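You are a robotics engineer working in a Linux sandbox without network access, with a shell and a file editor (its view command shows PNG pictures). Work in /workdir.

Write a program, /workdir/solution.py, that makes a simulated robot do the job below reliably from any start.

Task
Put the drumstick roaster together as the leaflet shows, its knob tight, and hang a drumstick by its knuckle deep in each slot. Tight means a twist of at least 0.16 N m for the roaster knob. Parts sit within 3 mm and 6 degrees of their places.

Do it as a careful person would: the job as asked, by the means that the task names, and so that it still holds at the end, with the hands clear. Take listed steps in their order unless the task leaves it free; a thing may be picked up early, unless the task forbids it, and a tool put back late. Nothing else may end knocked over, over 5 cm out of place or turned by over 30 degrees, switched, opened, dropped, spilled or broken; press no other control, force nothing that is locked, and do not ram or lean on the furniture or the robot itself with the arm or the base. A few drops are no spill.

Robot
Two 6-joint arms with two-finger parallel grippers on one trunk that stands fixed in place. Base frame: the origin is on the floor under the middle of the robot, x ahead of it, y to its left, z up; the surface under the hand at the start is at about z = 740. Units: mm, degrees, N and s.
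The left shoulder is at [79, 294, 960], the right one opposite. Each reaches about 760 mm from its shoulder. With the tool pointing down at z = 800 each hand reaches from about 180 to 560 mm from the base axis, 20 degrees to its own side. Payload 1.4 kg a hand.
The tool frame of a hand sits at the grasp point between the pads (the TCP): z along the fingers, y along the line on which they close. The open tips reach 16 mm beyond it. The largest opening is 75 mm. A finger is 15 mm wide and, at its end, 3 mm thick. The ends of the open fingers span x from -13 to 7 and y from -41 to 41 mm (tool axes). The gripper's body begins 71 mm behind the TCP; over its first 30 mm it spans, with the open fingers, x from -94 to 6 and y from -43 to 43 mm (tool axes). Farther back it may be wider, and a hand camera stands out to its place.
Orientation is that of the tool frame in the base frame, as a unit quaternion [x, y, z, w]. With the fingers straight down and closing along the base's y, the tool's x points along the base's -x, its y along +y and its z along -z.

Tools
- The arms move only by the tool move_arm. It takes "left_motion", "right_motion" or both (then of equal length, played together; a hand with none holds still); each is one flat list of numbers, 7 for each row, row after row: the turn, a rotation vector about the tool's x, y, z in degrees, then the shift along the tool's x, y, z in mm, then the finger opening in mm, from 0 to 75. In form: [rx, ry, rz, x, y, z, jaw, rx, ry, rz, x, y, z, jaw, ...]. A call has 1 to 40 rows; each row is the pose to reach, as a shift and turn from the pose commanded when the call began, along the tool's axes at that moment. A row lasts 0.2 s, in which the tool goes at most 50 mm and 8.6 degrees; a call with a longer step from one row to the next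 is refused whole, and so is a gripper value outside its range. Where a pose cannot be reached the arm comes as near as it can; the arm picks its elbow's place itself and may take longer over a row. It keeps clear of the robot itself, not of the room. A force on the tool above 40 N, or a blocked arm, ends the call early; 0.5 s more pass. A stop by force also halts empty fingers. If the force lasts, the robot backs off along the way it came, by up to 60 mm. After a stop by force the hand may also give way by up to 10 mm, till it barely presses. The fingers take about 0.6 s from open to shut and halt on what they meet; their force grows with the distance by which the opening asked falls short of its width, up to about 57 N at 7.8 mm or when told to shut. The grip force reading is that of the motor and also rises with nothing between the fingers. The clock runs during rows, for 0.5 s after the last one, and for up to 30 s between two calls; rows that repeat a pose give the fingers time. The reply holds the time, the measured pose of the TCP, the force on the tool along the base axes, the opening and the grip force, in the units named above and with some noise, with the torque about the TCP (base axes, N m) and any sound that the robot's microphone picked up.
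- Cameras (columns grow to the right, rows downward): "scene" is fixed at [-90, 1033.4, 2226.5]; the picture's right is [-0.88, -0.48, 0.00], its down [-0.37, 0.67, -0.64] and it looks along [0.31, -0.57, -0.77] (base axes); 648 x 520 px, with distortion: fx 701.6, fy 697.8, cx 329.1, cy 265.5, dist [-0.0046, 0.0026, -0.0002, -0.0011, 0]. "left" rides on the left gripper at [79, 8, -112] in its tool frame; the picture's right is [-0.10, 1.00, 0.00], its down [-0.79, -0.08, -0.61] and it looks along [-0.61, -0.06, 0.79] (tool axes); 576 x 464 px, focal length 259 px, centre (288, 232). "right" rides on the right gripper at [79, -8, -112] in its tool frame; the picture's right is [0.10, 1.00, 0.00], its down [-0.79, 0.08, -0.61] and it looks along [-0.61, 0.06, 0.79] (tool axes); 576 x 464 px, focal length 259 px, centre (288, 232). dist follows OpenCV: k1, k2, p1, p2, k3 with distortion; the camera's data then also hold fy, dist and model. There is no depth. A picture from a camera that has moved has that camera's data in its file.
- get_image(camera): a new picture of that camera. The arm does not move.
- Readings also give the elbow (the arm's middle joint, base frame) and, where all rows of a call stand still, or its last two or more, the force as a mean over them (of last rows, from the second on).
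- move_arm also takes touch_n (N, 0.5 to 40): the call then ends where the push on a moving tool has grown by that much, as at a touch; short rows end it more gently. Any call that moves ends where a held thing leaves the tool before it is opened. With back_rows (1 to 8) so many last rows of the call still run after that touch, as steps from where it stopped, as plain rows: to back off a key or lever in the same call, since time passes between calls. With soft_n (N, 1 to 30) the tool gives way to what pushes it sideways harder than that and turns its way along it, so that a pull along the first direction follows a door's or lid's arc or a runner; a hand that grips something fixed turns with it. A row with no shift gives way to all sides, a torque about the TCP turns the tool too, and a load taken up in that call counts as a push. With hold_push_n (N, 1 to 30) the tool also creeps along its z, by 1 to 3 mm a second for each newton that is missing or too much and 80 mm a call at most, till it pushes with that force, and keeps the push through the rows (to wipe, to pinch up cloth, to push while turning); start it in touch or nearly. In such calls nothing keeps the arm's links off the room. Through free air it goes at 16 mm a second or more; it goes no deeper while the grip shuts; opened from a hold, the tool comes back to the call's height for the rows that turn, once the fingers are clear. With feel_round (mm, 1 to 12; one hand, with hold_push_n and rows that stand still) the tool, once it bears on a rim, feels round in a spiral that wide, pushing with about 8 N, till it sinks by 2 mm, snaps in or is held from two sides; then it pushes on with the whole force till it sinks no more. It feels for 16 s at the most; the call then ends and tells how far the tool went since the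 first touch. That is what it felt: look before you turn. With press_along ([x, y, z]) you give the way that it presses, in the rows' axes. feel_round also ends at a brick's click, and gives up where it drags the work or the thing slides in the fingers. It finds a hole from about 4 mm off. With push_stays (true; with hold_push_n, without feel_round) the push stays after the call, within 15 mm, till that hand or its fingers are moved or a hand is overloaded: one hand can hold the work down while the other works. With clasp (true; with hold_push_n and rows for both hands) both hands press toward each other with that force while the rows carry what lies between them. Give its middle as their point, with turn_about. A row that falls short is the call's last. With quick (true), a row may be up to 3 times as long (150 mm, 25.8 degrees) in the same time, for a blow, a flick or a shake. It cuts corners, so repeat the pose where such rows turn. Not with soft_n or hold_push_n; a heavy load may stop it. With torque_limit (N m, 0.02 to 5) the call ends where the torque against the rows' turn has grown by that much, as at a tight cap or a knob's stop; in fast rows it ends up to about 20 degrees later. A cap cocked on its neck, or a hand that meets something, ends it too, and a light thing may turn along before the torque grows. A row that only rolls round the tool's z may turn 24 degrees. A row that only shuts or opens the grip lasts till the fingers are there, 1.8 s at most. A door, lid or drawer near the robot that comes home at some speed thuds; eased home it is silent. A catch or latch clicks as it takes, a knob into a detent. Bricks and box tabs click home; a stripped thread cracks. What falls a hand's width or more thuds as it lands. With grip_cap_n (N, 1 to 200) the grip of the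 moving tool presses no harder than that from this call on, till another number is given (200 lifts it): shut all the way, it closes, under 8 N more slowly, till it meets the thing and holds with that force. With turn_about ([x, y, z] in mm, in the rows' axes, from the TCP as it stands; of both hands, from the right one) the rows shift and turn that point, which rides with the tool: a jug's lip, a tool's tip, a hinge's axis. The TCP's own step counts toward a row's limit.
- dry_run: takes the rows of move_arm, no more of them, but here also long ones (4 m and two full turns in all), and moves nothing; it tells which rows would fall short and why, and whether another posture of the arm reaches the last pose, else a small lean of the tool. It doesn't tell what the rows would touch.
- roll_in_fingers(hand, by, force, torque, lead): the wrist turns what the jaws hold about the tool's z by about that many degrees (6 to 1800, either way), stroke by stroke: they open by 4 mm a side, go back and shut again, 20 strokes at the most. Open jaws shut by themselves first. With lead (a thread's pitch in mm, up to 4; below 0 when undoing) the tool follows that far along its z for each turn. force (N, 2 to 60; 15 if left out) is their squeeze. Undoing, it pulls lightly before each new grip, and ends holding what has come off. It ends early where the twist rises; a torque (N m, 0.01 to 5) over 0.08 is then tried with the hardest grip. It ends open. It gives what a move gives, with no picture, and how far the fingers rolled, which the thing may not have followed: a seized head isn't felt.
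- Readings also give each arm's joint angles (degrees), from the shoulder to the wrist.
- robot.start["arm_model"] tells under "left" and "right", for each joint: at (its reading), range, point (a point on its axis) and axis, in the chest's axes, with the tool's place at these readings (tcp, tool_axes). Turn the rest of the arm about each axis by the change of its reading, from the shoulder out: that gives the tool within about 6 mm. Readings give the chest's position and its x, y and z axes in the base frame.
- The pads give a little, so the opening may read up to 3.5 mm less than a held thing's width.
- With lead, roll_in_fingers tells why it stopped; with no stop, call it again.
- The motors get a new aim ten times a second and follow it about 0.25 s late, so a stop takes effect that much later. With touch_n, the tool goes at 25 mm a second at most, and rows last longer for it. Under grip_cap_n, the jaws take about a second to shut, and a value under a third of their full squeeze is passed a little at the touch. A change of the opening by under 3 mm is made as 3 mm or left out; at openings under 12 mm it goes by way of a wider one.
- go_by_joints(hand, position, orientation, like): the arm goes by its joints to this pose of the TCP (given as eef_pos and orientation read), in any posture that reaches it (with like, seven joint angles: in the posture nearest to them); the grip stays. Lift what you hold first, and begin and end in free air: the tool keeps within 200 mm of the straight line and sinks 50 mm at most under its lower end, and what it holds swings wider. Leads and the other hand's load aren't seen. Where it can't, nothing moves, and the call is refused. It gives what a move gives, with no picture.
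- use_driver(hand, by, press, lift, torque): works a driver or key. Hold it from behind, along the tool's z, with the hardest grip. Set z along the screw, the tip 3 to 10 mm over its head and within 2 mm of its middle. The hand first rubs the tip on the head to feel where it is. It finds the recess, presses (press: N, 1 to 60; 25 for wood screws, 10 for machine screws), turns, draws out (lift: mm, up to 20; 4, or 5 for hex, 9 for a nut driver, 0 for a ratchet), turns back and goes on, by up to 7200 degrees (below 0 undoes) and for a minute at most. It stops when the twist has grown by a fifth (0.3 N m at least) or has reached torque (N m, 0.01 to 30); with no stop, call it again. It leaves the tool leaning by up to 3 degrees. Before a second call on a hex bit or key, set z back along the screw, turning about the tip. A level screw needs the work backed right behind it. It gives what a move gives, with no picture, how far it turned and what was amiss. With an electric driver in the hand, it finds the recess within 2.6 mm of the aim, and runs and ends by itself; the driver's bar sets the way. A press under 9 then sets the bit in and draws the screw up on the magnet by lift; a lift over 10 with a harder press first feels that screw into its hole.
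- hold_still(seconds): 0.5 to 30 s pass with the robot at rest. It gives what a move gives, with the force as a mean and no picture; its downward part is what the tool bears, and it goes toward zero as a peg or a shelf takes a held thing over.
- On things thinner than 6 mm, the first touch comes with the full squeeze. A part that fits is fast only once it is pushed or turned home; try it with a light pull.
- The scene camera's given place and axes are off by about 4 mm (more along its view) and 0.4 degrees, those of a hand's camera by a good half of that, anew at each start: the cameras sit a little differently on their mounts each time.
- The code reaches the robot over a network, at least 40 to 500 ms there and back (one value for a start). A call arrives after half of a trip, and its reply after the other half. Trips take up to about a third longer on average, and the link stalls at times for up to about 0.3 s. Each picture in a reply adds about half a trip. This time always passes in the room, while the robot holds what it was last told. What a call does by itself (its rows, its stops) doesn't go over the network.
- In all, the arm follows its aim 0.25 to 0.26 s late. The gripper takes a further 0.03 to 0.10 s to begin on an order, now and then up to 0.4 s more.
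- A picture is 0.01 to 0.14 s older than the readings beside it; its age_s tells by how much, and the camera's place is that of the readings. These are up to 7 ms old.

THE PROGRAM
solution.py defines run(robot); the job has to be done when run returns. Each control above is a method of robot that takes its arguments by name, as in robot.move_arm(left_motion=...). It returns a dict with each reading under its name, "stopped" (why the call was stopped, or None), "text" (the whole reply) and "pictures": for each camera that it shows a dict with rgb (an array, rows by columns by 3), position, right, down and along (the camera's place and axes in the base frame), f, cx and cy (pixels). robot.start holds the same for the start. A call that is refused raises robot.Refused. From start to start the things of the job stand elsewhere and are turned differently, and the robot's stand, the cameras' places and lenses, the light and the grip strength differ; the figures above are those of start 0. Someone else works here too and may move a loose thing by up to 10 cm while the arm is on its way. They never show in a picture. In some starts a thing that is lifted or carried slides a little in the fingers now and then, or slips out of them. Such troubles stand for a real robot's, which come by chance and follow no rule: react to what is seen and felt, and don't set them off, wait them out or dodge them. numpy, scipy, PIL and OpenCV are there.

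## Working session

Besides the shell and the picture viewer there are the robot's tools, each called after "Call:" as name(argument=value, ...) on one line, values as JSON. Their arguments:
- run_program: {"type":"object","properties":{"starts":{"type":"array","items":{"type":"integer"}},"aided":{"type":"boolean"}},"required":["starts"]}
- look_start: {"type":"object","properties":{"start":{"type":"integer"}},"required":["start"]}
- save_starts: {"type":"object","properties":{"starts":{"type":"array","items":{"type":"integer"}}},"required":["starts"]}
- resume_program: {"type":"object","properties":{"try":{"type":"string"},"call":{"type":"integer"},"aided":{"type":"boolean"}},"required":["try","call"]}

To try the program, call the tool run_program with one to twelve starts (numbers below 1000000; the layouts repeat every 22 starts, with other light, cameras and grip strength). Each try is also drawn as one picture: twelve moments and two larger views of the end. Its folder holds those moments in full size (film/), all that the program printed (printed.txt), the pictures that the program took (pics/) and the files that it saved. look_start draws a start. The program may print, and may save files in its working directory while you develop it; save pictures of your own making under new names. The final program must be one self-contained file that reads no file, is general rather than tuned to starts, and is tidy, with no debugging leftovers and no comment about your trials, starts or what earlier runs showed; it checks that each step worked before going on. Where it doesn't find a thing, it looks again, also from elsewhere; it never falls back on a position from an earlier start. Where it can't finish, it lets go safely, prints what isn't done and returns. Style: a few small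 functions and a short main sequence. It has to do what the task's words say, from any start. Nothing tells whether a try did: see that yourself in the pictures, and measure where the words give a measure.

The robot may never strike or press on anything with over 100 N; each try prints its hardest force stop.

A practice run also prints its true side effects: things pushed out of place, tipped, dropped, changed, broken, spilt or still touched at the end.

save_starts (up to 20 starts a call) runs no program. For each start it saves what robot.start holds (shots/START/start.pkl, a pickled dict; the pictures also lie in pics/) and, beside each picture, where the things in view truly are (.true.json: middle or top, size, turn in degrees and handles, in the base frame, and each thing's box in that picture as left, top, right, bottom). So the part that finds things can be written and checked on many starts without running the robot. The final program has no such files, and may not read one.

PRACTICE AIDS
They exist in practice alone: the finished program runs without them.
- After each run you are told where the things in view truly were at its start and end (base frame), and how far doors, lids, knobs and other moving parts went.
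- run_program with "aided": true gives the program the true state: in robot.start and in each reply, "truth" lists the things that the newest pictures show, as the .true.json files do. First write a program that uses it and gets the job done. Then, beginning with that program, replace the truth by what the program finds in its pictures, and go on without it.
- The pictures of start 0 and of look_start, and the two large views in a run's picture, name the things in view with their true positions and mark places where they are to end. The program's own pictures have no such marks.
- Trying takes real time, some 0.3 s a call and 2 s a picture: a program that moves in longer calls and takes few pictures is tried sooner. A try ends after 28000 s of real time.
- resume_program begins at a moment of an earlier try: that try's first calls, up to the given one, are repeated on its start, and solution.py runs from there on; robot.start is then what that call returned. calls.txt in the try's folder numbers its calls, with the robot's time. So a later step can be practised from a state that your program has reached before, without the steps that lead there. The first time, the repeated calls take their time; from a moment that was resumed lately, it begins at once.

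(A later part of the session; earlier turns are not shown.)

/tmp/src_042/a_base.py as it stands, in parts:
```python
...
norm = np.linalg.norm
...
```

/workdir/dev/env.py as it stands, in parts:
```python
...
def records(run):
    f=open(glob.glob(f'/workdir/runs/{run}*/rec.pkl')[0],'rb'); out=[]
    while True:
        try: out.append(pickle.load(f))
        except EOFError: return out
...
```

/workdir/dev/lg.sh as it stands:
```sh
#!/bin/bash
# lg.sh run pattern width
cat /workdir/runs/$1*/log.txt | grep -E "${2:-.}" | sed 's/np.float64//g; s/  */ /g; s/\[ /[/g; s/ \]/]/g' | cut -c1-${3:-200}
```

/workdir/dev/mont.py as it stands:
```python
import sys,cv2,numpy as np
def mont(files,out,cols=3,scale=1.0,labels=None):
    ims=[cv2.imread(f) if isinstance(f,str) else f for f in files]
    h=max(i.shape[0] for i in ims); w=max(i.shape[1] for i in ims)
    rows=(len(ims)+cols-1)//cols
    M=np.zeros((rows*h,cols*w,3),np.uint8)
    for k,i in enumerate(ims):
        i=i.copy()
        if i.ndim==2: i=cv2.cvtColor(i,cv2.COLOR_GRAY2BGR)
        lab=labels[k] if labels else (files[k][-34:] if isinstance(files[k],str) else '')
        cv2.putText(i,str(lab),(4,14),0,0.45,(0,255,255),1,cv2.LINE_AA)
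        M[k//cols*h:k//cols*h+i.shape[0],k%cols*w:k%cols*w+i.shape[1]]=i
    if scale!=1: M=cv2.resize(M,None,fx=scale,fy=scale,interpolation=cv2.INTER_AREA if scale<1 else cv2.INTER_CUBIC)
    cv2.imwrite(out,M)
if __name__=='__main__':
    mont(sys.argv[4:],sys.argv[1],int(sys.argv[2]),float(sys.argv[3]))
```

Call:
run_program(starts=[83,84,85,86,92,113], aided=true)

```text
start 83: the program ran to its end; ended at 2013 s after 769 calls; force stops 0; side effects: none; picture: runs/042_start83/film.png
truly, at the start (base frame, mm): roaster pan middle [458.0, 16.0, 758.0], turned -84.0 degrees; roaster post middle [557.0, -434.0, 830.0], turned -118.0 degrees; smoke cup middle [365.0, -171.0, 756.0], turned 92.0 degrees; smoke cup lid middle [338.0, -314.0, 750.0], turned -47.0 degrees; spacer tube middle [257.0, -297.0, 775.0], turned -88.0 degrees; slotted wheel middle [500.0, -230.0, 761.0], turned -90.0 degrees; chicken drumstick middle [347.0, 406.0, 762.0], turned 159.0 degrees; chicken drumstick middle [414.0, 408.0, 762.0], turned -18.0 degrees; chicken drumstick middle [481.0, 409.0, 762.0], turned 155.0 degrees; chicken drumstick middle [548.0, 410.0, 762.0], turned -18.0 degrees; chicken drumstick middle [350.0, 264.0, 762.0], turned 160.0 degrees; chicken drumstick middle [417.0, 266.0, 762.0], turned -24.0 degrees; chicken drumstick middle [484.0, 267.0, 762.0], turned 163.0 degrees; chicken drumstick middle [551.0, 268.0, 762.0], turned -22.0 degrees; roaster knob middle [331.0, -435.0, 753.0], turned -86.0 degrees; post holder middle [490.0, -403.0, 759.0], turned -59.0 degrees
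truly, at the end (base frame, mm): roaster pan middle [378.0, -78.0, 758.0], turned -80.0 degrees; smoke cup middle [378.0, -77.0, 796.0], turned 148.0 degrees; smoke cup lid middle [377.0, -78.0, 816.0], turned 33.0 degrees; spacer tube middle [378.0, -78.0, 862.0], turned -124.0 degrees; slotted wheel middle [378.0, -78.0, 906.0], turned -76.0 degrees; chicken drumstick middle [344.0, -135.0, 855.0], turned -148.0 degrees; chicken drumstick middle [411.0, -20.0, 855.0], turned -92.0 degrees; chicken drumstick middle [443.0, -61.0, 855.0], turned -128.0 degrees; chicken drumstick middle [364.0, -13.0, 855.0], turned -95.0 degrees; chicken drumstick middle [393.0, -143.0, 855.0], turned -25.0 degrees; chicken drumstick middle [314.0, -95.0, 855.0], turned -119.0 degrees; chicken drumstick middle [321.0, -44.0, 855.0], turned -58.0 degrees; chicken drumstick middle [435.0, -112.0, 855.0], turned -93.0 degrees; roaster knob middle [378.0, -78.0, 929.0], turned -3.0 degrees; post holder middle [490.0, -403.0, 759.0], turned -59.0 degrees; sheet pan middle [449.0, 337.0, 746.0], turned -89.0 degrees
The roaster is put together, and a drumstick hangs in each slot.

start 84: the program ran to its end; ended at 2773 s after 1023 calls; force stops 0; side effects: none; picture: runs/042_start84/film.png
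truly, at the start (base frame, mm): roaster pan middle [504.0, -159.0, 758.0], turned 3.0 degrees; roaster post middle [342.0, -603.0, 830.0], turned 116.0 degrees; smoke cup middle [295.0, -62.0, 756.0], turned 132.0 degrees; smoke cup lid middle [353.0, -518.0, 750.0], turned 151.0 degrees; spacer tube middle [302.0, -239.0, 775.0], turned -138.0 degrees; slotted wheel middle [502.0, -376.0, 761.0], turned -91.0 degrees; chicken drumstick middle [383.0, 323.0, 762.0], turned 136.0 degrees; chicken drumstick middle [445.0, 298.0, 762.0], turned -41.0 degrees; chicken drumstick middle [508.0, 273.0, 762.0], turned 132.0 degrees; chicken drumstick middle [570.0, 248.0, 762.0], turned -41.0 degrees; chicken drumstick middle [330.0, 191.0, 762.0], turned 137.0 degrees; chicken drumstick middle [393.0, 166.0, 762.0], turned -47.0 degrees; chicken drumstick middle [455.0, 141.0, 762.0], turned 140.0 degrees; chicken drumstick middle [517.0, 116.0, 762.0], turned -45.0 degrees; roaster knob middle [364.0, -318.0, 753.0], turned -21.0 degrees; sheet pan middle [450.0, 219.0, 746.0], turned -112.0 degrees
truly, at the end (base frame, mm): roaster pan middle [446.0, -209.0, 758.0], turned 4.0 degrees; smoke cup middle [445.0, -209.0, 796.0], turned 59.0 degrees; smoke cup lid middle [446.0, -208.0, 816.0], turned -150.0 degrees; spacer tube middle [446.0, -210.0, 862.0], turned 177.0 degrees; slotted wheel middle [445.0, -210.0, 906.0], turned -87.0 degrees; chicken drumstick middle [491.0, -161.0, 855.0], turned -112.0 degrees; chicken drumstick middle [377.0, -214.0, 855.0], turned -111.0 degrees; chicken drumstick middle [512.0, -206.0, 855.0], turned -118.0 degrees; chicken drumstick middle [396.0, -165.0, 855.0], turned -114.0 degrees; chicken drumstick middle [449.0, -277.0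, 855.0], turned -137.0 degrees; chicken drumstick middle [402.0, -260.0, 855.0], turned -125.0 degrees; chicken drumstick middle [444.0, -142.0, 855.0], turned -143.0 degrees; chicken drumstick middle [495.0, -255.0, 855.0], turned 178.0 degrees; roaster knob middle [446.0, -209.0, 929.0], turned 11.0 degrees; post holder middle [520.0, -520.0, 759.0], turned -90.0 degrees; wheel rest middle [502.0, -376.0, 746.0], turned -91.0 degrees
Starting over: the roaster post isn't where it should be
Starting over: the slotted wheel isn't where it should be
Starting over: the drumstick isn't where it should be
Starting over: the drumstick isn't where it should be
The roaster is put together, and a drumstick hangs in each slot.

start 85: the program ran to its end; ended at 1763 s after 712 calls; force stops 0; side effects: none; picture: runs/042_start85/film.png
truly, at the start (base frame, mm): roaster pan middle [453.0, -179.0, 758.0], turned -97.0 degrees; roaster post middle [472.0, -606.0, 838.0], turned -94.0 degrees; smoke cup middle [350.0, -414.0, 756.0], turned -95.0 degrees; smoke cup lid middle [319.0, -510.0, 750.0], turned -172.0 degrees; spacer tube middle [289.0, -227.0, 775.0], turned -86.0 degrees; slotted wheel middle [500.0, -430.0, 761.0], turned -90.0 degrees; chicken drumstick middle [413.0, 216.0, 762.0], turned 159.0 degrees; chicken drumstick middle [480.0, 217.0, 762.0], turned -18.0 degrees; chicken drumstick middle [547.0, 217.0, 762.0], turned 155.0 degrees; chicken drumstick middle [614.0, 218.0, 762.0], turned -19.0 degrees; chicken drumstick middle [414.0, 74.0, 762.0], turned 160.0 degrees; chicken drumstick middle [481.0, 75.0, 762.0], turned -25.0 degrees; chicken drumstick middle [548.0, 75.0, 762.0], turned 163.0 degrees; chicken drumstick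 middle [615.0, 76.0, 762.0], turned -23.0 degrees; roaster knob middle [295.0, -619.0, 753.0], turned -23.0 degrees; wheel rest middle [500.0, -430.0, 746.0], turned -90.0 degrees
truly, at the end (base frame, mm): roaster pan middle [429.0, -202.0, 758.0], turned -94.0 degrees; smoke cup middle [429.0, -202.0, 796.0], turned -83.0 degrees; smoke cup lid middle [428.0, -202.0, 816.0], turned -114.0 degrees; spacer tube middle [428.0, -202.0, 862.0], turned -119.0 degrees; slotted wheel middle [429.0, -202.0, 906.0], turned -96.0 degrees; chicken drumstick middle [386.0, -151.0, 855.0], turned -41.0 degrees; chicken drumstick middle [496.0, -208.0, 855.0], turned -125.0 degrees; chicken drumstick middle [377.0, -243.0, 855.0], turned -106.0 degrees; chicken drumstick middle [436.0, -136.0, 855.0], turned -112.0 degrees; chicken drumstick middle [471.0, -253.0, 855.0], turned -160.0 degrees; chicken drumstick middle [363.0, -195.0, 855.0], turned -91.0 degrees; chicken drumstick middle [480.0, -159.0, 855.0], turned -109.0 degrees; chicken drumstick middle [421.0, -268.0, 855.0], turned -152.0 degrees; roaster knob middle [429.0, -202.0, 929.0], turned 34.0 degrees; post holder middle [434.0, -623.0, 759.0], turned -66.0 degrees; wheel rest middle [500.0, -430.0, 746.0], turned -90.0 degrees
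The roaster is put together, and a drumstick hangs in each slot.

start 86: the program ran to its end; ended at 1819 s after 793 calls; force stops 0; side effects: none; picture: runs/042_start86/film.png
truly, at the start (base frame, mm): roaster pan middle [533.0, -41.0, 758.0], turned 85.0 degrees; roaster post middle [425.0, -309.0, 830.0], turned -121.0 degrees; smoke cup middle [327.0, -26.0, 756.0], turned 71.0 degrees; smoke cup lid middle [467.0, -550.0, 750.0], turned 13.0 degrees; spacer tube middle [351.0, -377.0, 775.0], turned -129.0 degrees; slotted wheel middle [550.0, -280.0, 761.0], turned -90.0 degrees; chicken drumstick middle [421.0, 383.0, 762.0], turned 150.0 degrees; chicken drumstick middle [487.0, 374.0, 762.0], turned -27.0 degrees; chicken drumstick middle [553.0, 365.0, 762.0], turned 146.0 degrees; chicken drumstick middle [620.0, 356.0, 762.0], turned -27.0 degrees; chicken drumstick middle [401.0, 243.0, 762.0], turned 151.0 degrees; chicken drumstick middle [468.0, 233.0, 762.0], turned -33.0 degrees; chicken drumstick middle [534.0, 224.0, 762.0], turned 154.0 degrees; chicken drumstick middle [600.0, 215.0, 762.0], turned -31.0 degrees; roaster knob middle [384.0, -448.0, 753.0], turned -180.0 degrees; sheet pan middle [510.0, 299.0, 746.0], turned -98.0 degrees
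truly, at the end (base frame, mm): roaster pan middle [399.0, -157.0, 758.0], turned 95.0 degrees; smoke cup middle [398.0, -157.0, 796.0], turned 122.0 degrees; smoke cup lid middle [400.0, -156.0, 816.0], turned 66.0 degrees; slotted wheel middle [398.0, -156.0, 906.0], turned -85.0 degrees; chicken drumstick middle [442.0, -106.0, 855.0], turned -97.0 degrees; chicken drumstick middle [332.0, -161.0, 855.0], turned -72.0 degrees; chicken drumstick middle [464.0, -150.0, 855.0], turned -126.0 degrees; chicken drumstick middle [404.0, -222.0, 855.0], turned -85.0 degrees; chicken drumstick middle [348.0, -113.0, 855.0], turned -102.0 degrees; chicken drumstick middle [355.0, -206.0, 855.0], turned -74.0 degrees; chicken drumstick middle [449.0, -199.0, 855.0], turned -135.0 degrees; chicken drumstick middle [392.0, -90.0, 855.0], turned -124.0 degrees; roaster knob middle [399.0, -156.0, 929.0], turned -154.0 degrees; sheet pan middle [510.0, 299.0, 746.0], turned -98.0 degrees; post holder middle [570.0, -420.0, 759.0], turned -90.0 degrees; wheel rest middle [550.0, -280.0, 746.0], turned -90.0 degrees
Starting over: the right arm was stopped: stopped in row 17 (right hand): the held thing left the tool; the commanded pose is now the measured one
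The roaster is put together, and a drumstick hangs in each slot.

start 92: the program ran to its end; ended at 3320 s after 1384 calls; force stops 0; side effects: dr leg7 broken; picture: runs/042_start92/film.png
truly, at the start (base frame, mm): roaster pan middle [499.0, -90.0, 758.0], turned -94.0 degrees; roaster post middle [524.0, -552.0, 830.0], turned 103.0 degrees; smoke cup middle [441.0, -575.0, 756.0], turned -67.0 degrees; smoke cup lid middle [333.0, -214.0, 750.0], turned 98.0 degrees; spacer tube middle [427.0, -297.0, 775.0], turned -76.0 degrees; slotted wheel middle [550.0, -330.0, 761.0], turned -90.0 degrees; chicken drumstick middle [445.0, 319.0, 762.0], turned 168.0 degrees; chicken drumstick middle [511.0, 330.0, 762.0], turned -9.0 degrees; chicken drumstick middle [577.0, 341.0, 762.0], turned 164.0 degrees; chicken drumstick middle [643.0, 352.0, 762.0], turned -10.0 degrees; chicken drumstick middle [468.0, 179.0, 762.0], turned 169.0 degrees; chicken drumstick middle [534.0, 190.0, 762.0], turned -16.0 degrees; chicken drumstick middle [600.0, 201.0, 762.0], turned 171.0 degrees; chicken drumstick middle [667.0, 212.0, 762.0], turned -14.0 degrees; roaster knob middle [424.0, -479.0, 753.0], turned 179.0 degrees; sheet pan middle [556.0, 266.0, 746.0], turned -81.0 degrees
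truly, at the end (base frame, mm): roaster pan middle [417.0, -142.0, 758.0], turned -98.0 degrees; smoke cup middle [417.0, -144.0, 796.0], turned 0.0 degrees; smoke cup lid middle [418.0, -144.0, 816.0], turned 105.0 degrees; spacer tube middle [419.0, -143.0, 862.0], turned -29.0 degrees; slotted wheel middle [418.0, -143.0, 906.0], turned -98.0 degrees; chicken drumstick middle [426.0, -77.0, 855.0], turned -58.0 degrees; chicken drumstick middle [472.0, -104.0, 855.0], turned -118.0 degrees; chicken drumstick middle [485.0, -153.0, 855.0], turned -147.0 degrees; chicken drumstick middle [459.0, -196.0, 855.0], turned -104.0 degrees; chicken drumstick middle [353.0, -135.0, 855.0], turned -121.0 degrees; chicken drumstick middle [366.0, -185.0, 855.0], turned -92.0 degrees; chicken drumstick middle [377.0, -91.0, 855.0], turned -5.0 degrees; chicken drumstick middle [409.0, -209.0, 855.0], turned -149.0 degrees; roaster knob middle [418.0, -143.0, 929.0], turned -145.0 degrees; post holder middle [570.0, -470.0, 759.0], turned -90.0 degrees; wheel rest middle [550.0, -330.0, 746.0], turned -90.0 degrees
Starting over: the right arm was stopped: stopped in row 9 (right hand): the held thing left the tool; the commanded pose is now the measured one
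Starting over: the drumstick isn't where it should be
Starting over: a drumstick won't go into its slot
Starting over: the drumstick isn't where it should be
Starting over: the drumstick isn't where it should be
Starting over: there is no clear way for the right arm
Starting over: the fingers didn't close well on the drumstick
Starting over: the fingers didn't close well on the drumstick
Starting over: the drumstick had to be put down, to be gripped anew
Starting over: there is no clear way for the right arm
The roaster is put together, and a drumstick hangs in each slot.

start 113: the program ran to its end; ended at 1860 s after 807 calls; force stops 0; side effects: none; picture: runs/042_start113/film.png
truly, at the start (base frame, mm): roaster pan middle [570.0, 20.0, 758.0], turned -90.0 degrees; roaster post middle [546.0, -469.0, 753.0], turned 33.0 degrees; smoke cup middle [413.0, -71.0, 756.0], turned 108.0 degrees; smoke cup lid middle [489.0, -448.0, 750.0], turned 49.0 degrees; spacer tube middle [494.0, -199.0, 775.0], turned -164.0 degrees; slotted wheel middle [672.0, -216.0, 758.0], turned -87.0 degrees; chicken drumstick middle [405.0, 429.0, 762.0], turned 165.0 degrees; chicken drumstick middle [472.0, 438.0, 762.0], turned -12.0 degrees; chicken drumstick middle [538.0, 446.0, 762.0], turned 161.0 degrees; chicken drumstick middle [605.0, 455.0, 762.0], turned -12.0 degrees; chicken drumstick middle [423.0, 288.0, 762.0], turned 166.0 degrees; chicken drumstick middle [489.0, 297.0, 762.0], turned -18.0 degrees; chicken drumstick middle [556.0, 305.0, 762.0], turned 169.0 degrees; chicken drumstick middle [622.0, 314.0, 762.0], turned -16.0 degrees; roaster knob middle [412.0, -246.0, 753.0], turned -129.0 degrees; sheet pan middle [514.0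, 371.0, 746.0], turned -83.0 degrees
truly, at the end (base frame, mm): roaster pan middle [434.0, -232.0, 758.0], turned -82.0 degrees; smoke cup middle [433.0, -230.0, 796.0], turned 141.0 degrees; smoke cup lid middle [434.0, -231.0, 816.0], turned 101.0 degrees; spacer tube middle [434.0, -232.0, 862.0], turned -98.0 degrees; slotted wheel middle [434.0, -232.0, 906.0], turned -80.0 degrees; chicken drumstick middle [472.0, -177.0, 855.0], turned -141.0 degrees; chicken drumstick middle [489.0, -270.0, 855.0], turned -139.0 degrees; chicken drumstick middle [369.0, -244.0, 855.0], turned -160.0 degrees; chicken drumstick middle [444.0, -297.0, 855.0], turned -98.0 degrees; chicken drumstick middle [395.0, -287.0, 855.0], turned -89.0 degrees; chicken drumstick middle [500.0, -221.0, 855.0], turned -129.0 degrees; chicken drumstick middle [379.0, -194.0, 855.0], turned -108.0 degrees; chicken drumstick middle [421.0, -167.0, 855.0], turned -127.0 degrees; roaster knob middle [434.0, -232.0, 929.0], turned -62.0 degrees; sheet pan middle [514.0, 371.0, 746.0], turned -83.0 degrees
Starting over: the right arm was stopped: stopped in row 19 (right hand): the held thing left the tool; the commanded pose is now the measured one
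The roaster is put together, and a drumstick hangs in each slot.
```

```bash
cd /workdir/dev && ./lg.sh 042_start92 'TROUBLE|HANG|HUNG|let go right [0-6]|let go left [0-6]|put down|NOW|STOP|SOUND|gripped' 200 | awk '{n=substr($1,2)+0} n>380'
```

```text
[395 926s 231c] STOP stopped in row 33 (right hand): the torque grew by the amount asked; the commanded pose is now the measured one []
[403 943s 232c] STOP stopped in row 7 (right hand): the torque grew by the amount asked; the commanded pose is now the measured one []
[423 984s 234c] gripped 41.7 14.2 [0.85 -1.55 1.33 0.13 -0.31 -0.07]
[424 986s 234c] HANG slot 1 lean 22.5
[435 1014s 238c] gripped 21.2 21.0 [1.96 0.62 0.44 -0.02 -0.33 -0.24]
[455 1057s 244c] HUNG 1 66.23 [-2.41 1.17 -1.85 1.39 1.72 -0.02]
[468 1085s 245c] gripped 41.5 14.5 [0.57 0.05 -0.64 0.09 -0.03 0.09]
[469 1088s 245c] HANG slot 5 lean 30.0
[481 1115s 247c] gripped 21.6 24.1 [-1.16 0.25 -1.05 -0.14 0.1 -0.1]
[500 1155s 249c] HUNG 5 66.31 [1.02 -0.7 -1.42 0.01 -0.13 -0.]
[514 1187s 250c] gripped 41.3 15.0 [-3.49 0.08 -1.63 -0.05 0.8 0.38]
[515 1190s 250c] HANG slot 0 lean 22.5
[526 1210s 251c] gripped 21.3 24.3 [0.78 -0.03 -1.1 0.05 0.32 -0.44]
[546 1255s 258c] HUNG 0 67.13 [-1.84 -0.3 -0.89 0.25 1.31 -0.]
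[560 1288s 259c] gripped 40.0 15.0 [0.34 1.04 -0.64 0.11 0.02 0.31]
[561 1290s 259c] HANG slot 4 lean 30.0
[574 1316s 261c] gripped 21.4 23.2 [0.56 -0.42 -0.05 0.23 -0.22 -0.08]
[593 1357s 268c] HUNG 4 66.49 [-0.3 0.8 -1.63 0.35 0.18 -0.]
[605 1384s 269c] gripped 41.2 15.4 [-1.15 2.58 -1.84 0.26 0.11 0.12]
[606 1386s 269c] HANG slot 2 lean 22.5
[610 1395s 272c] TROUBLE the drumstick isn't where it should be [('hang_one', 2073), ('hand_over', 1949), ('locate', 1158), ('check', 1143)]
[611 1399s 272c] let go left 41.2 0 drumstick
[614 1408s 274c] put down [-0.39 0.71 3.15 0.37 0. -0.05]
[654 1483s 290c] NOW pan 0.70 tick 0.70 tick 0.76 tick 0.70 tick 0.58 tick 0.62 tick 0.61 tick 0.63 tray 0.54 flet 0.61 lder 0.75 rest 0.00 tick 0.65 7 4:66.4 5:66.8 0:68.9 1:67.9
[667 1523s 291c] gripped 41.7 14.3 [-3.19 -0.04 -1.79 -0.19 0.44 0.07]
[668 1525s 291c] HANG slot 2 lean 22.5
[680 1552s 293c] gripped 21.1 23.1 [0.19 -0.12 -0.11 0.24 0.15 -0.23]
[700 1598s 304c] HUNG 2 66.51 [-3.78 1.11 -2.68 0.53 1.54 -0.02]
[714 1627s 305c] gripped 41.1 14.2 [-0.46 0.4 0.03 0.07 0.02 0.03]
[715 1629s 305c] HANG slot 6 lean 30.0
[726 1651s 306c] gripped 21.7 23.9 [-0.96 -0.1 1.13 0.05 0.02 -0.29]
[744 1696s 318c] HUNG 6 71.35 [-5.03 -6.37 -4.2 -0.83 2.5 0.02]
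[758 1725s 319c] gripped 40.3 13.9 [-0.45 0.58 0.12 0.18 0.29 0.16]
[759 1727s 319c] HANG slot 7 lean 30.0
[771 1755s 320c] gripped 21.3 21.1 [0.49 0.25 0.85 0.03 -0.1 -0.06]
[790 1802s 328c] HUNG 7 65.77 [-0.72 0.4 -0.25 -0.08 0.12 0.]
[803 1833s 329c] gripped 40.0 14.6 [-0.66 -1.02 -2.03 -0.23 0.24 -0.03]
[804 1836s 329c] HANG slot 3 lean 30.0
[817 1870s 335c] gripped 21.2 24.3 [-0.03 1.06 -1.69 0.07 -0.15 0.07]
[843 1940s 357c] TROUBLE a drumstick won't go into its slot [('hang_one', 2074), ('slide_in', 1999), ('push_in', 2028)]
[844 1941s 357c] let go left 57.5 57.6 None
[845 1943s 357c] let go right 19.8 0 drumstick
[848 1958s 363c] put down [-0.42 0.96 -1.12 -0.1 -0.79 0.05]
[887 2031s 384c] NOW pan 0.70 tick 0.65 tick 0.54 tick 0.53 tick 0.53 tick 0.61 tick 0.63 tray 0.52 flet 0.69 lder 0.75 rest 0.00 tick 0.63 tick 0.73 7 7:67.1 2:67.5 4:65.5 5:65.5 0:69.2 6:74.0 1:68.7
[898 2074s 385c] gripped 20.5 21.3 [2.69 2.83 3.98 0.52 -0.99 0.13]
[910 2112s 398c] TROUBLE the drumstick isn't where it should be [('hang_deeper', 2096), ('slide_in', 1999), ('push_in', 2022), ('sight_slot', 1981), ('locate', 1158), ('check', 1143)]
[911 2114s 398c] let go left 57.5 57.6 None
[912 2116s 398c] let go right 20.5 0 drumstick
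[915 2129s 404c] put down [1.2 -4.57 -0.27 -0.54 -0.36 -0.1]
[954 2201s 434c] NOW pan 0.70 tick 0.68 tick 0.50 tick 0.57 tick 0.62 tick 0.60 flet 0.65 lder 0.75 rest 0.00 tick 0.62 tick 0.74 tick 0.60 tray 0.50 7 7:67.7 2:67.3 4:66.0 5:66.9 0:69.7 1:68.0
[965 2254s 435c] gripped 41.3 15.0 [-0.53 0.2 0.28 0.05 -0.07 -0.67]
[966 2257s 435c] HANG slot 3 lean 45.0
[976 2288s 441c] TROUBLE the drumstick isn't where it should be [('hang_one', 2073), ('hand_over', 1958), ('locate', 1158), ('check', 1143)]
[977 2289s 442c] let go left 55.0 55 None
[978 2291s 442c] let go right 41.3 0 drumstick
[981 2304s 443c] put down [-3.1 1.11 0.89 0.17 0.05 -0.45]
[1020 2376s 464c] NOW pan 0.70 tick 0.61 tick 0.56 tick 0.53 tick 0.60 tick 0.58 flet 0.66 lder 0.76 rest 0.00 tick 0.64 tick 0.75 tick 0.68 tray 0.53 7 7:68.1 2:67.9 4:65.4 5:65.8 0:69.7 1:68.8
[1032 2420s 465c] gripped 41.3 14.3 [-1.03 1.94 -0.45 0.27 0.06 0.04]
[1033 2422s 465c] HANG slot 3 lean 45.0
[1046 2456s 470c] gripped 20.5 24.2 [0.43 0.01 -1.93 0.07 0.15 0.02]
[1085 2569s 510c] HUNG 3 67.25 [-1.44 -0.46 -1.51 0. -0.25 0.]
[1096 2606s 523c] gripped 39.6 13.8 [-1.25 -0.73 -2.37 0.1 -0.16 -0.49]
[1098 2615s 540c] TROUBLE there is no clear way for the right arm [('hang_one', 2070), ('fetch', 1590), ('put_down', 1609), ('go', 1027), ('route', 1020)]
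[1099 2634s 540c] let go left 36.5 36.5 None
[1100 2635s 540c] let go right 39.4 0 drumstick
[1103 2647s 545c] put down [-0.03 -0.4 0.9 -0.11 -0.69 -0.56]
[1142 2716s 566c] NOW pan 0.70 tick 0.65 tick 0.54 tick 0.56 tick 0.62 tick 0.60 flet 0.64 lder 0.74 rest 0.00 tick 0.65 tick 0.73 tick 0.56 tray 0.51 7 7:67.3 2:67.7 4:67.1 5:66.7 0:68.6 1:67.9 3:67.
[1153 2766s 579c] gripped 39.4 14.4 [-1.22 0.74 -1.71 0.12 -0.01 -0.3]
[1155 2770s 579c] TROUBLE the fingers didn't close well on the drumstick [('hang_one', 2070), ('fetch', 1584), ('take_hold', 1561), ('close_on', 1572)]
[1156 2772s 580c] let go left 36.5 36.5 None
[1157 2773s 580c] let go right 56.4 56 None
[1193 2836s 607c] NOW pan 0.70 tick 0.66 tick 0.52 tick 0.58 tick 0.62 tick 0.64 flet 0.66 lder 0.75 rest 0.00 tick 0.61 tick 0.77 tick 0.57 tray 0.48 7 7:67.2 2:67.2 4:67.1 5:67.3 0:68.6 1:67.8 3:67.
[1204 2887s 619c] gripped 39.4 15.1 [-0.66 0.88 -0.89 0.21 -0.14 -0.43]
[1206 2891s 619c] TROUBLE the fingers didn't close well on the drumstick [('hang_one', 2070), ('fetch', 1584), ('take_hold', 1561), ('close_on', 1572)]
[1207 2892s 619c] let go left 36.5 36.5 None
[1208 2894s 619c] let go right 56.3 56 None
[1244 2960s 640c] NOW pan 0.70 tick 0.64 tick 0.51 tick 0.58 tick 0.59 tick 0.60 flet 0.64 lder 0.76 rest 0.00 tick 0.62 tick 0.77 tick 0.54 tray 0.53 7 7:67.7 2:67.8 4:65.7 5:66.2 0:69.1 1:68.5 3:67.
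[1256 3011s 653c] gripped 39.6 13.9 [0.49 -0.92 1.21 -0.19 -0.16 0.02]
[1259 3022s 658c] put down [35.02 1.03 2.66 -9.12 -90.48 -0.92]
[1262 3030s 658c] TROUBLE the drumstick had to be put down, to be gripped anew [('hang_one', 2070), ('fetch', 1591)]
[1263 3032s 658c] let go left 36.5 36.5 None
[1264 3034s 658c] let go right 56.4 56.4 None
[1265 3035s 664c] TROUBLE there is no clear way for the right arm [('look_again', 2138), ('survey', 1282), ('go', 1027), ('route', 1020)]
[1266 3042s 664c] let go left 36.5 36.5 None
[1267 3044s 664c] let go right 56.4 56.4 None
[1303 3112s 695c] NOW pan 0.70 tick 0.66 tick 0.52 tick 0.56 tick 0.60 tick 0.62 flet 0.66 lder 0.75 rest 0.00 tick 0.60 tick 0.52 tick 0.62 tray 0.49 7 7:66.6 2:68.0 4:68.1 5:67.9 0:68.4 1:67.4 3:67.
[1316 3169s 697c] gripped 39.8 14.1 [-0.8 -0.33 2.1 -0.38 -0.01 -0.07]
[1317 3171s 697c] HANG slot 6 lean 30.0
[1329 3198s 698c] gripped 20.5 23.2 [0.93 1.01 0.77 -0.08 -0.24 -0.12]
[1348 3248s 714c] HUNG 6 65.73 [-0.27 1.25 -1.05 0.17 -0.39 -0.]
[1384 3320s 733c] NOW pan 0.70 tick 0.64 tick 0.49 tick 0.52 tick 0.56 tick 0.61 flet 0.66 lder 0.75 rest 0.00 tick 0.60 tick 0.51 tick 0.53 tray 0.53 7 7:67.6 2:67.8 4:66.1 5:65.9 0:69.0 1:68.8 3:66.
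```

View /workdir/runs/042_start92/film.png

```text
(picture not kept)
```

```bash
cd /workdir/dev && cat > t63.py <<'E'
from env import *
R=records(sys.argv[1]); cap={'left':None,'right':None}
for n,(name,k,r) in enumerate(R):
    if name!='move_arm' or n<int(sys.argv[2]): continue
    for s in ('left','right'):
        if s+'_motion' in k:
            g=r[s+'_gripper_force']; f=np.array(r[s+'_wrist_force']); w=r[s+'_grip_width']
            if g>25.5 or norm(f)>float(sys.argv[3]) or (w>30 and g>17): print(n,s,'grip',g,'w',w,'ask',k[s+'_motion'][-1],'F',f,k.get('grip_cap_n'),r['stopped'])
E
python t63.py 042_start92 410 17; grep -rl "broken" ../runs/*/printed.txt ../runs/*/calls.txt 2>/dev/null; ls ../runs/042_start92 | grep -v cp_
```

```text
482 left grip 19.7 w 42.2 ask 0.0 F [-0.8  0.  -1.5] None None
575 left grip 18.7 w 41.0 ask 0.0 F [ 1.1  0.2 -0.9] None None
681 left grip 20.6 w 43.8 ask 0.0 F [-0.7 -0.8 -1.2] None None
727 left grip 17.7 w 41.3 ask 0.0 F [-0.3  0.1  0. ] None None
calls.txt
film
film.png
log.txt
pics
printed.txt
rec.pkl
snap
solution.py
```

```bash
cd /workdir/dev && ./lg.sh 042_start92 '.' 170 | awk '{n=substr($1,2)+0} (n>=726 && n<=744) || (n>=817 && n<=848) || (n>=887 && n<=915)' | grep -v 'twin\|true: wheel\|locate slotted'
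```

```text
[726 1651s 306c] gripped 21.7 23.9 [-0.96 -0.1 1.13 0.05 0.02 -0.29]
[733 1666s 312c] locate drumstick 0.42 [0.52 -0.15 -0.47 -0.01 -0.32 -0.]
[733 1666s 312c] true: stick [399.0, -262.0, 878.0] err [-7.22 -8.83 1.12] tilt 3/0.0 yaw -67/130
[735 1676s 312c] mouth [-0.05 -0.06 -0.08 0.09 0.16 -0.44] hold [-1.55 -0.04 9.74]
[736 1682s 312c] slid 4 64.87 6.09
[738 1682s 317c] locate drumstick 0.43 [6.25 1.88 -10.38 -1.71 3.22 0.]
[738 1682s 318c] true: stick [406.0, -210.0, 866.0] err [3.67 -4.82 -9.61] tilt 2/3.8 yaw -67/130
[738 1682s 318c] deep 60.76 lean 0.45
[738 1682s 318c] askew -1.47
[744 1696s 318c] locate drumstick 0.63 [-5.03 -6.37 -4.2 -0.83 2.5 0.02]
[744 1696s 318c] true: stick [395.0, -213.0, 855.0] err [-4.97 -9.11 2.61] tilt 1/3.0 yaw -66/-16
[744 1696s 318c] HUNG 6 71.35 [-5.03 -6.37 -4.2 -0.83 2.5 0.02]
[744 1696s 318c] CHECKPOINT hung MB 672 call 744
[744 1696s 318c] PLAN drumstick left 4.4 tool z [0.38 -0.18 -0.91] at [648.65 339.1 761.33] None
[817 1870s 335c] gripped 21.2 24.3 [-0.03 1.06 -1.69 0.07 -0.15 0.07]
[825 1890s 341c] locate drumstick 0.47 [1.9 -3.96 0.74 -1.22 -3.56 0.01]
[825 1890s 341c] true: stick [348.0, -43.0, 875.0] err [-3.34 -8.8 0.62] tilt 2/3.4 yaw -81/116
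[827 1900s 341c] mouth [-0.79 0.24 -1.04 0.13 -0.2 -0.14] hold [1.08 0.77 3.33]
[828 1907s 341c] slid 4 70.02 2.86
[830 1907s 348c] locate drumstick 0.45 [-0.66 0.07 1.51 -0.28 1.96 0.04]
[830 1907s 348c] true: stick [375.0, -80.0, 863.0] err [-2.04 -11.57 1.55] tilt 4/3.1 yaw -80/117
[830 1907s 348c] deep 72.51 lean 0.59
[831 1917s 348c] slid 6 69.51 4.44
[833 1917s 349c] locate drumstick 0.56 [-1.84 -1.68 0.19 -0.87 1.15 0.06]
[833 1917s 349c] true: stick [376.0, -83.0, 864.0] err [-2.38 -12. 1.47] tilt 4/2.5 yaw -80/117
[833 1917s 349c] deep 72.48 lean 1.37
[834 1921s 349c] slid 8 69.52 6.19
[836 1921s 349c] locate drumstick 0.58 [0.01 -0.26 -0.08 -0.25 -0.09 0.]
[836 1921s 349c] true: stick [378.0, -84.0, 867.0] err [-2.8 -12.36 1.02] tilt 6/3.1 yaw -80/117
[836 1921s 349c] deep 72.37 lean 2.31
[837 1925s 349c] slid 10 70.05 5.27
[839 1925s 350c] locate drumstick 0.57 [0.06 -0.11 0.1 -0.14 -0.03 0.]
[839 1925s 350c] true: stick [378.0, -85.0, 867.0] err [-2.62 -12.94 1.71] tilt 8/4.4 yaw -79/118
[839 1925s 350c] deep 72.79 lean 3.14
[840 1930s 350c] slid 12 69.94 5.48
[842 1930s 356c] locate drumstick 0.45 [1.63 2.12 -2.14 -0.04 0.48 0.04]
[842 1930s 356c] true: stick [378.0, -87.0, 869.0] err [-0.24 -10.49 -0.6] tilt 9/6.2 yaw -77/119
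[842 1930s 356c] deep 72.99 lean 3.93
[843 1940s 357c] TROUBLE a drumstick won't go into its slot [('hang_one', 2074), ('slide_in', 1999), ('push_in', 2028)]
[843 1940s 357c] CHECKPOINT trouble MB 672 call 843
[844 1941s 357c] let go left 57.5 57.6 None
[845 1943s 357c] let go right 19.8 0 drumstick
[847 1952s 363c] locate drumstick 0.49 [0.4 -0.21 -0.07 -0.2 -0.1 0.2]
[847 1952s 363c] true: stick [390.0, -485.0, 835.0] err [-14.27 -11.47 -0.33] tilt 41/45.1 yaw -97/103
[848 1958s 363c] put down [-0.42 0.96 -1.12 -0.1 -0.79 0.05]
[887 2031s 380c] AGAIN pan 0.70 tickH 0.65 tickH 0.54 tick 0.24 tickH 0.53 tickH 0.53 tickH 0.61 tickH 0.63 tray 0.52 flet 0.69 lder 0.75 rest 0.00 tickH 0.63
[887 2031s 382c] in slot 3 0.13
[887 2031s 384c] NOW pan 0.70 tick 0.65 tick 0.54 tick 0.53 tick 0.53 tick 0.61 tick 0.63 tray 0.52 flet 0.69 lder 0.75 rest 0.00 tick 0.63 tick 0.73 7 7:67.1 2:67.5 4:65
[887 2031s 384c] CHECKPOINT start of work MB 672 call 887
[892 2062s 385c] locate drumstick 0.59 [-0.46 0.88 0.31 -0.22 -0.1 0.01]
[892 2062s 385c] true: stick [404.0, -216.0, 855.0] err [-7.04 -10.19 3.59] tilt 1/2.6 yaw -61/30
[898 2074s 385c] gripped 20.5 21.3 [2.69 2.83 3.98 0.52 -0.99 0.13]
[902 2081s 391c] locate drumstick 0.41 [4.56 -0.88 -2.98 -0.59 -1.8 0.]
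[902 2081s 391c] true: stick [398.0, -263.0, 867.0] err [-9.17 -10.06 2.11] tilt 1/1.1 yaw -80/10
[906 2097s 391c] mouth [-0.06 -0.69 -0.38 -0.02 0.13 -0.15] hold [3.85 0.09 12.83]
[907 2103s 391c] slid 4 63.42 4.72
[909 2103s 398c] locate drumstick 0.33 [5.63 2.46 -10.97 -0.51 5.13 -0.02]
[909 2103s 398c] true: stick [410.0, -207.0, 864.0] err [3.49 -7.92 -9.1] tilt 1/5.5 yaw -80/10
[910 2112s 398c] TROUBLE the drumstick isn't where it should be [('hang_deeper', 2096), ('slide_in', 1999), ('push_in', 2022), ('sight_slot', 1981), ('locate', 1158), ('c
[910 2112s 398c] CHECKPOINT trouble MB 672 call 910
[911 2114s 398c] let go left 57.5 57.6 None
[912 2116s 398c] let go right 20.5 0 drumstick
[914 2123s 404c] locate drumstick 0.43 [-0.07 -0.7 -0.54 -0.46 0.17 0.11]
[914 2123s 404c] true: stick [409.0, -356.0, 834.0] err [-13.22 -10.19 1.76] tilt 46/44.7 yaw -152/-41
[915 2129s 404c] put down [1.2 -4.57 -0.27 -0.54 -0.36 -0.1]
```

```bash
cd /workdir/dev && cat sn.py | head -20; ./lg.sh 042_start92 '.' 170 | awk '{n=substr($1,2)+0} (n>=733 && n<=744) || (n>=825 && n<=843)' | grep 'twin\|true: wheel\|locate slotted'; ls ../runs/042_start92/snap | grep -E '^0(73|74|82|83|84|90)' | grep jpg | tr '\n' ' '
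```

```text
import sys,glob,cv2,numpy as np
fs=[f for p in sys.argv[2:] for f in sorted(glob.glob(f'/workdir/runs/{sys.argv[1]}*/snap/{p}.jpg'))]
T=[]
for f in fs:
    im=cv2.imread(f)
    for k in range(0,im.shape[1],360):
        t=im[:,k:k+360].copy(); cv2.putText(t,f.split('/')[3][4:]+' '+f.split('/')[-1][:-4],(3,14),0,.5,(0,0,255),1); T.append(t)
n=4 if len(T)>3 else len(T)
T+=[T[0]*0]*(-len(T)%n)
cv2.imwrite('/workdir/viz/m1.png',np.vstack([np.hstack(T[i:i+n]) for i in range(0,len(T),n)]))
[733 1666s 307c] locate slotted wheel 0.64 [-1.39 -1.39 -0.13 0.08 0.03 -0.09]
[733 1666s 307c] true: wheel [417.0, -142.0, 906.0] err [-6.07 -11.93 1.97] tilt 0/0.4 yaw -98/-10
[733 1666s 308c] twin 0.53 [1.16 5.63 -0.11 -0.34 -0.22 0.1]
[738 1682s 312c] locate slotted wheel 0.65 [-0.39 1.11 -0.19 -0.05 0.04 -1.26]
[738 1682s 312c] true: wheel [417.0, -142.0, 906.0] err [-6.44 -10.81 1.77] tilt 0/0.4 yaw -99/-11
[738 1682s 312c] twin 0.52 [2.02 4.75 -0.21 -0.19 -0.19 0.03]
[744 1696s 318c] locate slotted wheel 0.66 [0.82 -0.08 0.98 0.22 0.01 -5.49]
[744 1696s 318c] true: wheel [417.0, -142.0, 906.0] err [-5.63 -10.93 2.75] tilt 0/0.5 yaw -105/-16
[744 1696s 318c] twin 0.55 [1.06 4.88 -1.21 -0.39 -0.05 0.]
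[825 1890s 336c] locate slotted wheel 0.62 [-1.56 1.92 -1.3 -0.03 0.06 -0.12]
[825 1890s 336c] true: wheel [417.0, -142.0, 906.0] err [-7.04 -9.45 1.21] tilt 0/0.5 yaw -102/-14
[825 1890s 336c] twin 0.49 [3.18 1.66 -0.47 -0.5 0.01 -0.03]
[830 1907s 342c] locate slotted wheel 0.64 [1.28 -3.45 0.26 0.13 0.08 -0.39]
[830 1907s 342c] true: wheel [417.0, -143.0, 906.0] err [-5.74 -11.92 1.47] tilt 1/0.6 yaw -103/-14
[830 1907s 342c] twin 0.5 [2.38 1.66 -1.16 -0.29 0.16 -0.04]
[833 1917s 348c] locate slotted wheel 0.62 [0.48 -3.28 0.28 1.14 0.03 0.37]
[833 1917s 348c] true: wheel [418.0, -147.0, 906.0] err [-6.26 -11.38 1.74] tilt 2/1.4 yaw -102/-14
[833 1917s 348c] twin 0.37 [2.93 0.84 0.79 0.07 -0.83 -0.06]
[836 1921s 349c] locate slotted wheel 0.63 [1.57 -1.9 0.04 0.7 0.66 0.93]
[836 1921s 349c] true: wheel [419.0, -148.0, 907.0] err [-5.58 -12.39 0.77] tilt 3/2.3 yaw -101/-13
[836 1921s 349c] twin 0.36 [1.36 0.49 -0.4 -0.1 -0.34 -0.05]
[839 1925s 349c] locate slotted wheel 0.64 [2.01 -1.97 0.39 0.65 0.51 0.99]
[839 1925s 350c] true: wheel [421.0, -150.0, 907.0] err [-5.48 -12.46 1.16] tilt 3/3.1 yaw -100/-12
[839 1925s 350c] twin 0.4 [0.42 0.14 -0.88 0.16 -0.01 -0.01]
[842 1930s 350c] locate slotted wheel 0.63 [1.82 -1.6 0.05 0.54 0.6 0.89]
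[842 1930s 350c] true: wheel [423.0, -151.0, 907.0] err [-5.56 -13.13 1.2] tilt 4/3.9 yaw -99/-11
[842 1930s 350c] twin 0.45 [0.73 0.39 -0.06 -0.15 0.13 0.01]
0733_locate.jpg 0738_locate.jpg 0744_locate.jpg 0747_locate.jpg 0749_locate.jpg 0825_locate.jpg 0830_locate.jpg 0833_locate.jpg 0836_locate.jpg 0839_locate.jpg 0842_locate.jpg 0847_locate.jpg 0902_locate.jpg 0909_locate.jpg 
```

```bash
cd /workdir/dev && python sn.py 042_start92 0733_locate 0738_locate 0744_locate 0825_locate 0830_locate 0842_locate
```

```text
(no output)
```

View /workdir/viz/m1.png

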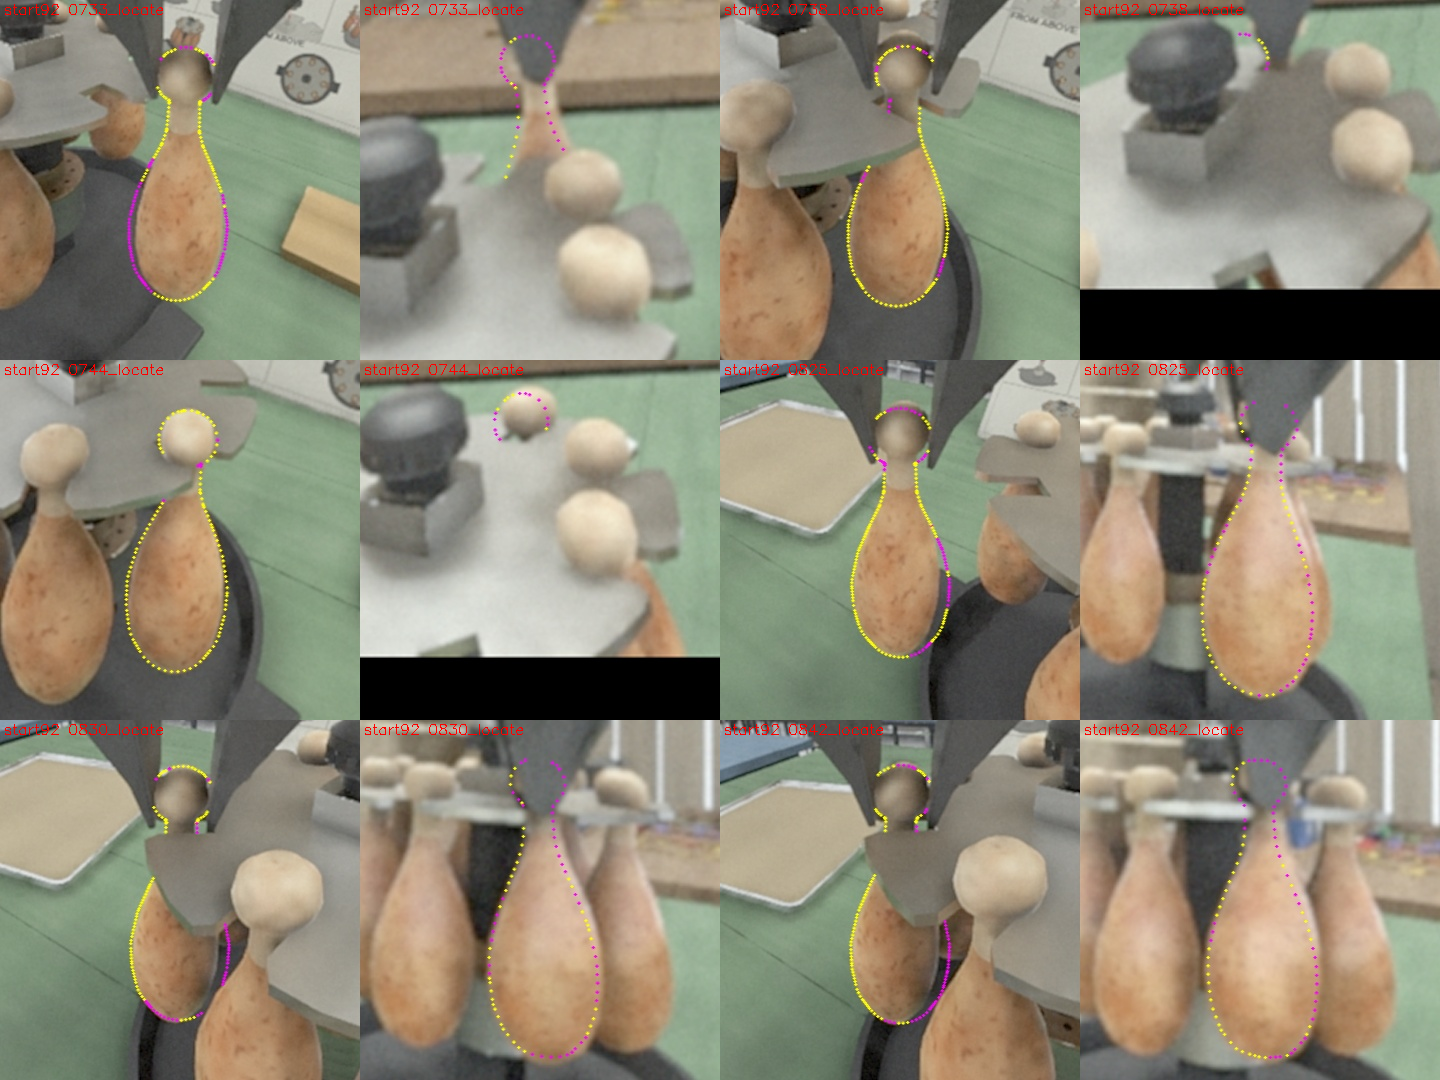

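```bash
cd /workdir/dev && ./lg.sh 042_start92 'PLAN drum' 130 | cut -d' ' -f1,6- ; ./lg.sh 042_start92 '.' 150 | awk '{n=substr($1,2)+0} (n>=1085 && n<=1103) || (n>=1244 && n<=1317)' | grep -v 'twin\|true: wheel\|locate slotted\|CHECK\|AGAIN\|NOW\|let go'
```

```text
[411 left 3.09 tool z [0.08 0.02 -1.] at [517.45 321.12 761.44] None
[455 left 2.97 tool z [0.11 -0.14 -0.98] at [538.02 180.89 760.49] None
[500 left 3.38 tool z [0.18 -0.07 -0.98] at [583.11 328.03 761.78] None
[546 left 3.25 tool z [0.26 0.02 -0.97] at [471.73 168.86 761.31] None
[593 left 3.85 tool z [-0.09 -0.01 -1.] at [452.05 310.15 761.99] None
[654 left 3.06 tool z [0.13 0.02 -0.99] at [419.05 444.43 761.53] None
[700 left 3.86 tool z [0.2 -0.28 -0.94] at [604.59 188.93 759.88] None
[744 left 4.4 tool z [0.38 -0.18 -0.91] at [648.65 339.1 761.33] None
[790 left 5.61 tool z [0.37 -0.23 -0.9] at [671.02 198.73 759.96] None
[954 right 3.03 tool z [-0. 0. -1.] at [380.22 -406.48 760.93] None
[1020 right 2.92 tool z [0.18 -0.2 -0.96] at [413.36 -608.45 759.24] None
[1085 right 9.26 tool z [0.1 0.08 -0.99] at [413.55 -475.62 758.67] [[0.24 0.96 -0.12]
[1142 right 8.57 tool z [0.01 0.01 -1.] at [379.3 -560.78 759.42] [[0.78 -0.62 -0.12]
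[1193 right 8.28 tool z [0.11 -0.08 -0.99] at [378.34 -560.45 759.78] [[0.99 -0.1 -0.12]
[1244 right 8.29 tool z [0.21 -0.18 -0.96] at [378.03 -559.45 759.65] [[0.99 -0.11 -0.12]
[1303 left 4.19 tool z [0.27 -0.24 -0.93] at [431.27 4.7 758.] None
[1085 2569s 510c] locate drumstick 0.48 [-1.44 -0.46 -1.51 0. -0.25 0.]
[1085 2569s 510c] true: stick [377.0, -91.0, 855.0] err [-3.95 -4.97 3.5] tilt 0/0.3 yaw -4/-9
[1085 2569s 510c] HUNG 3 67.25 [-1.44 -0.46 -1.51 0. -0.25 0.]
[1085 2569s 522c] PLAN drumstick right 9.26 tool z [0.1 0.08 -0.99] at [413.55 -475.62 758.67] [[0.24 0.96 -0.12]
[1088 2589s 523c] locate drumstick 0.58 [-0.77 -0.17 2.17 -0.86 0.91 -0.22]
[1088 2589s 523c] true: stick [427.0, -466.0, 758.0] err [-14.19 -10.1 1.52] tilt 97/98.8 yaw -41/45
[1090 2595s 523c] locate drumstick 0.62 [-0.41 0.18 -0.06 0.13 -0.12 0.15]
[1090 2595s 523c] true: stick [427.0, -466.0, 758.0] err [-14.68 -9.78 1.65] tilt 97/98.6 yaw -41/45
[1096 2606s 523c] gripped 39.6 13.8 [-1.25 -0.73 -2.37 0.1 -0.16 -0.49]
[1098 2615s 540c] TROUBLE there is no clear way for the right arm [('hang_one', 2070), ('fetch', 1590), ('put_down', 1609), ('go', 1027), ('route', 10
[1102 2641s 545c] locate drumstick 0.46 [1.9 0.09 -7.87 -2.52 -2.51 -0.31]
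[1102 2641s 545c] true: stick [398.0, -551.0, 805.0] err [-14.73 -11.65 -1.86] tilt 96/93.2 yaw -127/-46
[1103 2647s 545c] put down [-0.03 -0.4 0.9 -0.11 -0.69 -0.56]
[1244 2960s 640c] in slot 6 0.17
[1244 2960s 652c] PLAN drumstick right 8.29 tool z [0.21 -0.18 -0.96] at [378.03 -559.45 759.65] [[0.99 -0.11 -0.12]
[1247 2994s 652c] locate drumstick 0.6 [-0.84 1.2 0.23 0.2 0.33 -0.62]
[1247 2994s 652c] true: stick [393.0, -549.0, 758.0] err [-16.3 -9.71 1.48] tilt 97/96.9 yaw -126/-48
[1249 2997s 653c] locate drumstick 0.6 [0.11 0.54 0.81 0.25 0.35 -0.43]
[1249 2997s 653c] true: stick [393.0, -549.0, 758.0] err [-16.54 -9.47 1.83] tilt 97/97.4 yaw -126/-47
[1256 3011s 653c] gripped 39.6 13.9 [0.49 -0.92 1.21 -0.19 -0.16 0.02]
[1259 3022s 658c] locate drumstick 0.45 [34.2 -1.55 -45.94 -9.51 -89.96 -1.33]
[1259 3022s 658c] true: stick [435.0, 39.0, 813.0] err [-21.43 -5.92 19.3] tilt 96/6.2 yaw -91/174
[1259 3022s 658c] put down [35.02 1.03 2.66 -9.12 -90.48 -0.92]
[1262 3030s 658c] TROUBLE the drumstick had to be put down, to be gripped anew [('hang_one', 2070), ('fetch', 1591)]
[1265 3035s 664c] TROUBLE there is no clear way for the right arm [('look_again', 2138), ('survey', 1282), ('go', 1027), ('route', 1020)]
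[1303 3112s 686c] in slot 6 0.18
[1303 3112s 696c] PLAN drumstick left 4.19 tool z [0.27 -0.24 -0.93] at [431.27 4.7 758.] None
[1306 3147s 696c] locate drumstick 0.59 [-0.41 5.3 -0.29 -0.07 -0.58 -0.8]
[1306 3147s 696c] true: stick [432.0, 14.0, 757.0] err [-1.02 -4.86 1.32] tilt 97/97.3 yaw -92/13
[1308 3152s 697c] locate drumstick 0.48 [1.16 -4.17 0.12 -0.02 0.83 0.25]
[1308 3152s 697c] true: stick [432.0, 14.0, 757.0] err [0.01 -8.76 0.56] tilt 97/98.1 yaw -92/12
[1316 3169s 697c] gripped 39.8 14.1 [-0.8 -0.33 2.1 -0.38 -0.01 -0.07]
[1317 3171s 697c] HANG slot 6 lean 30.0
```

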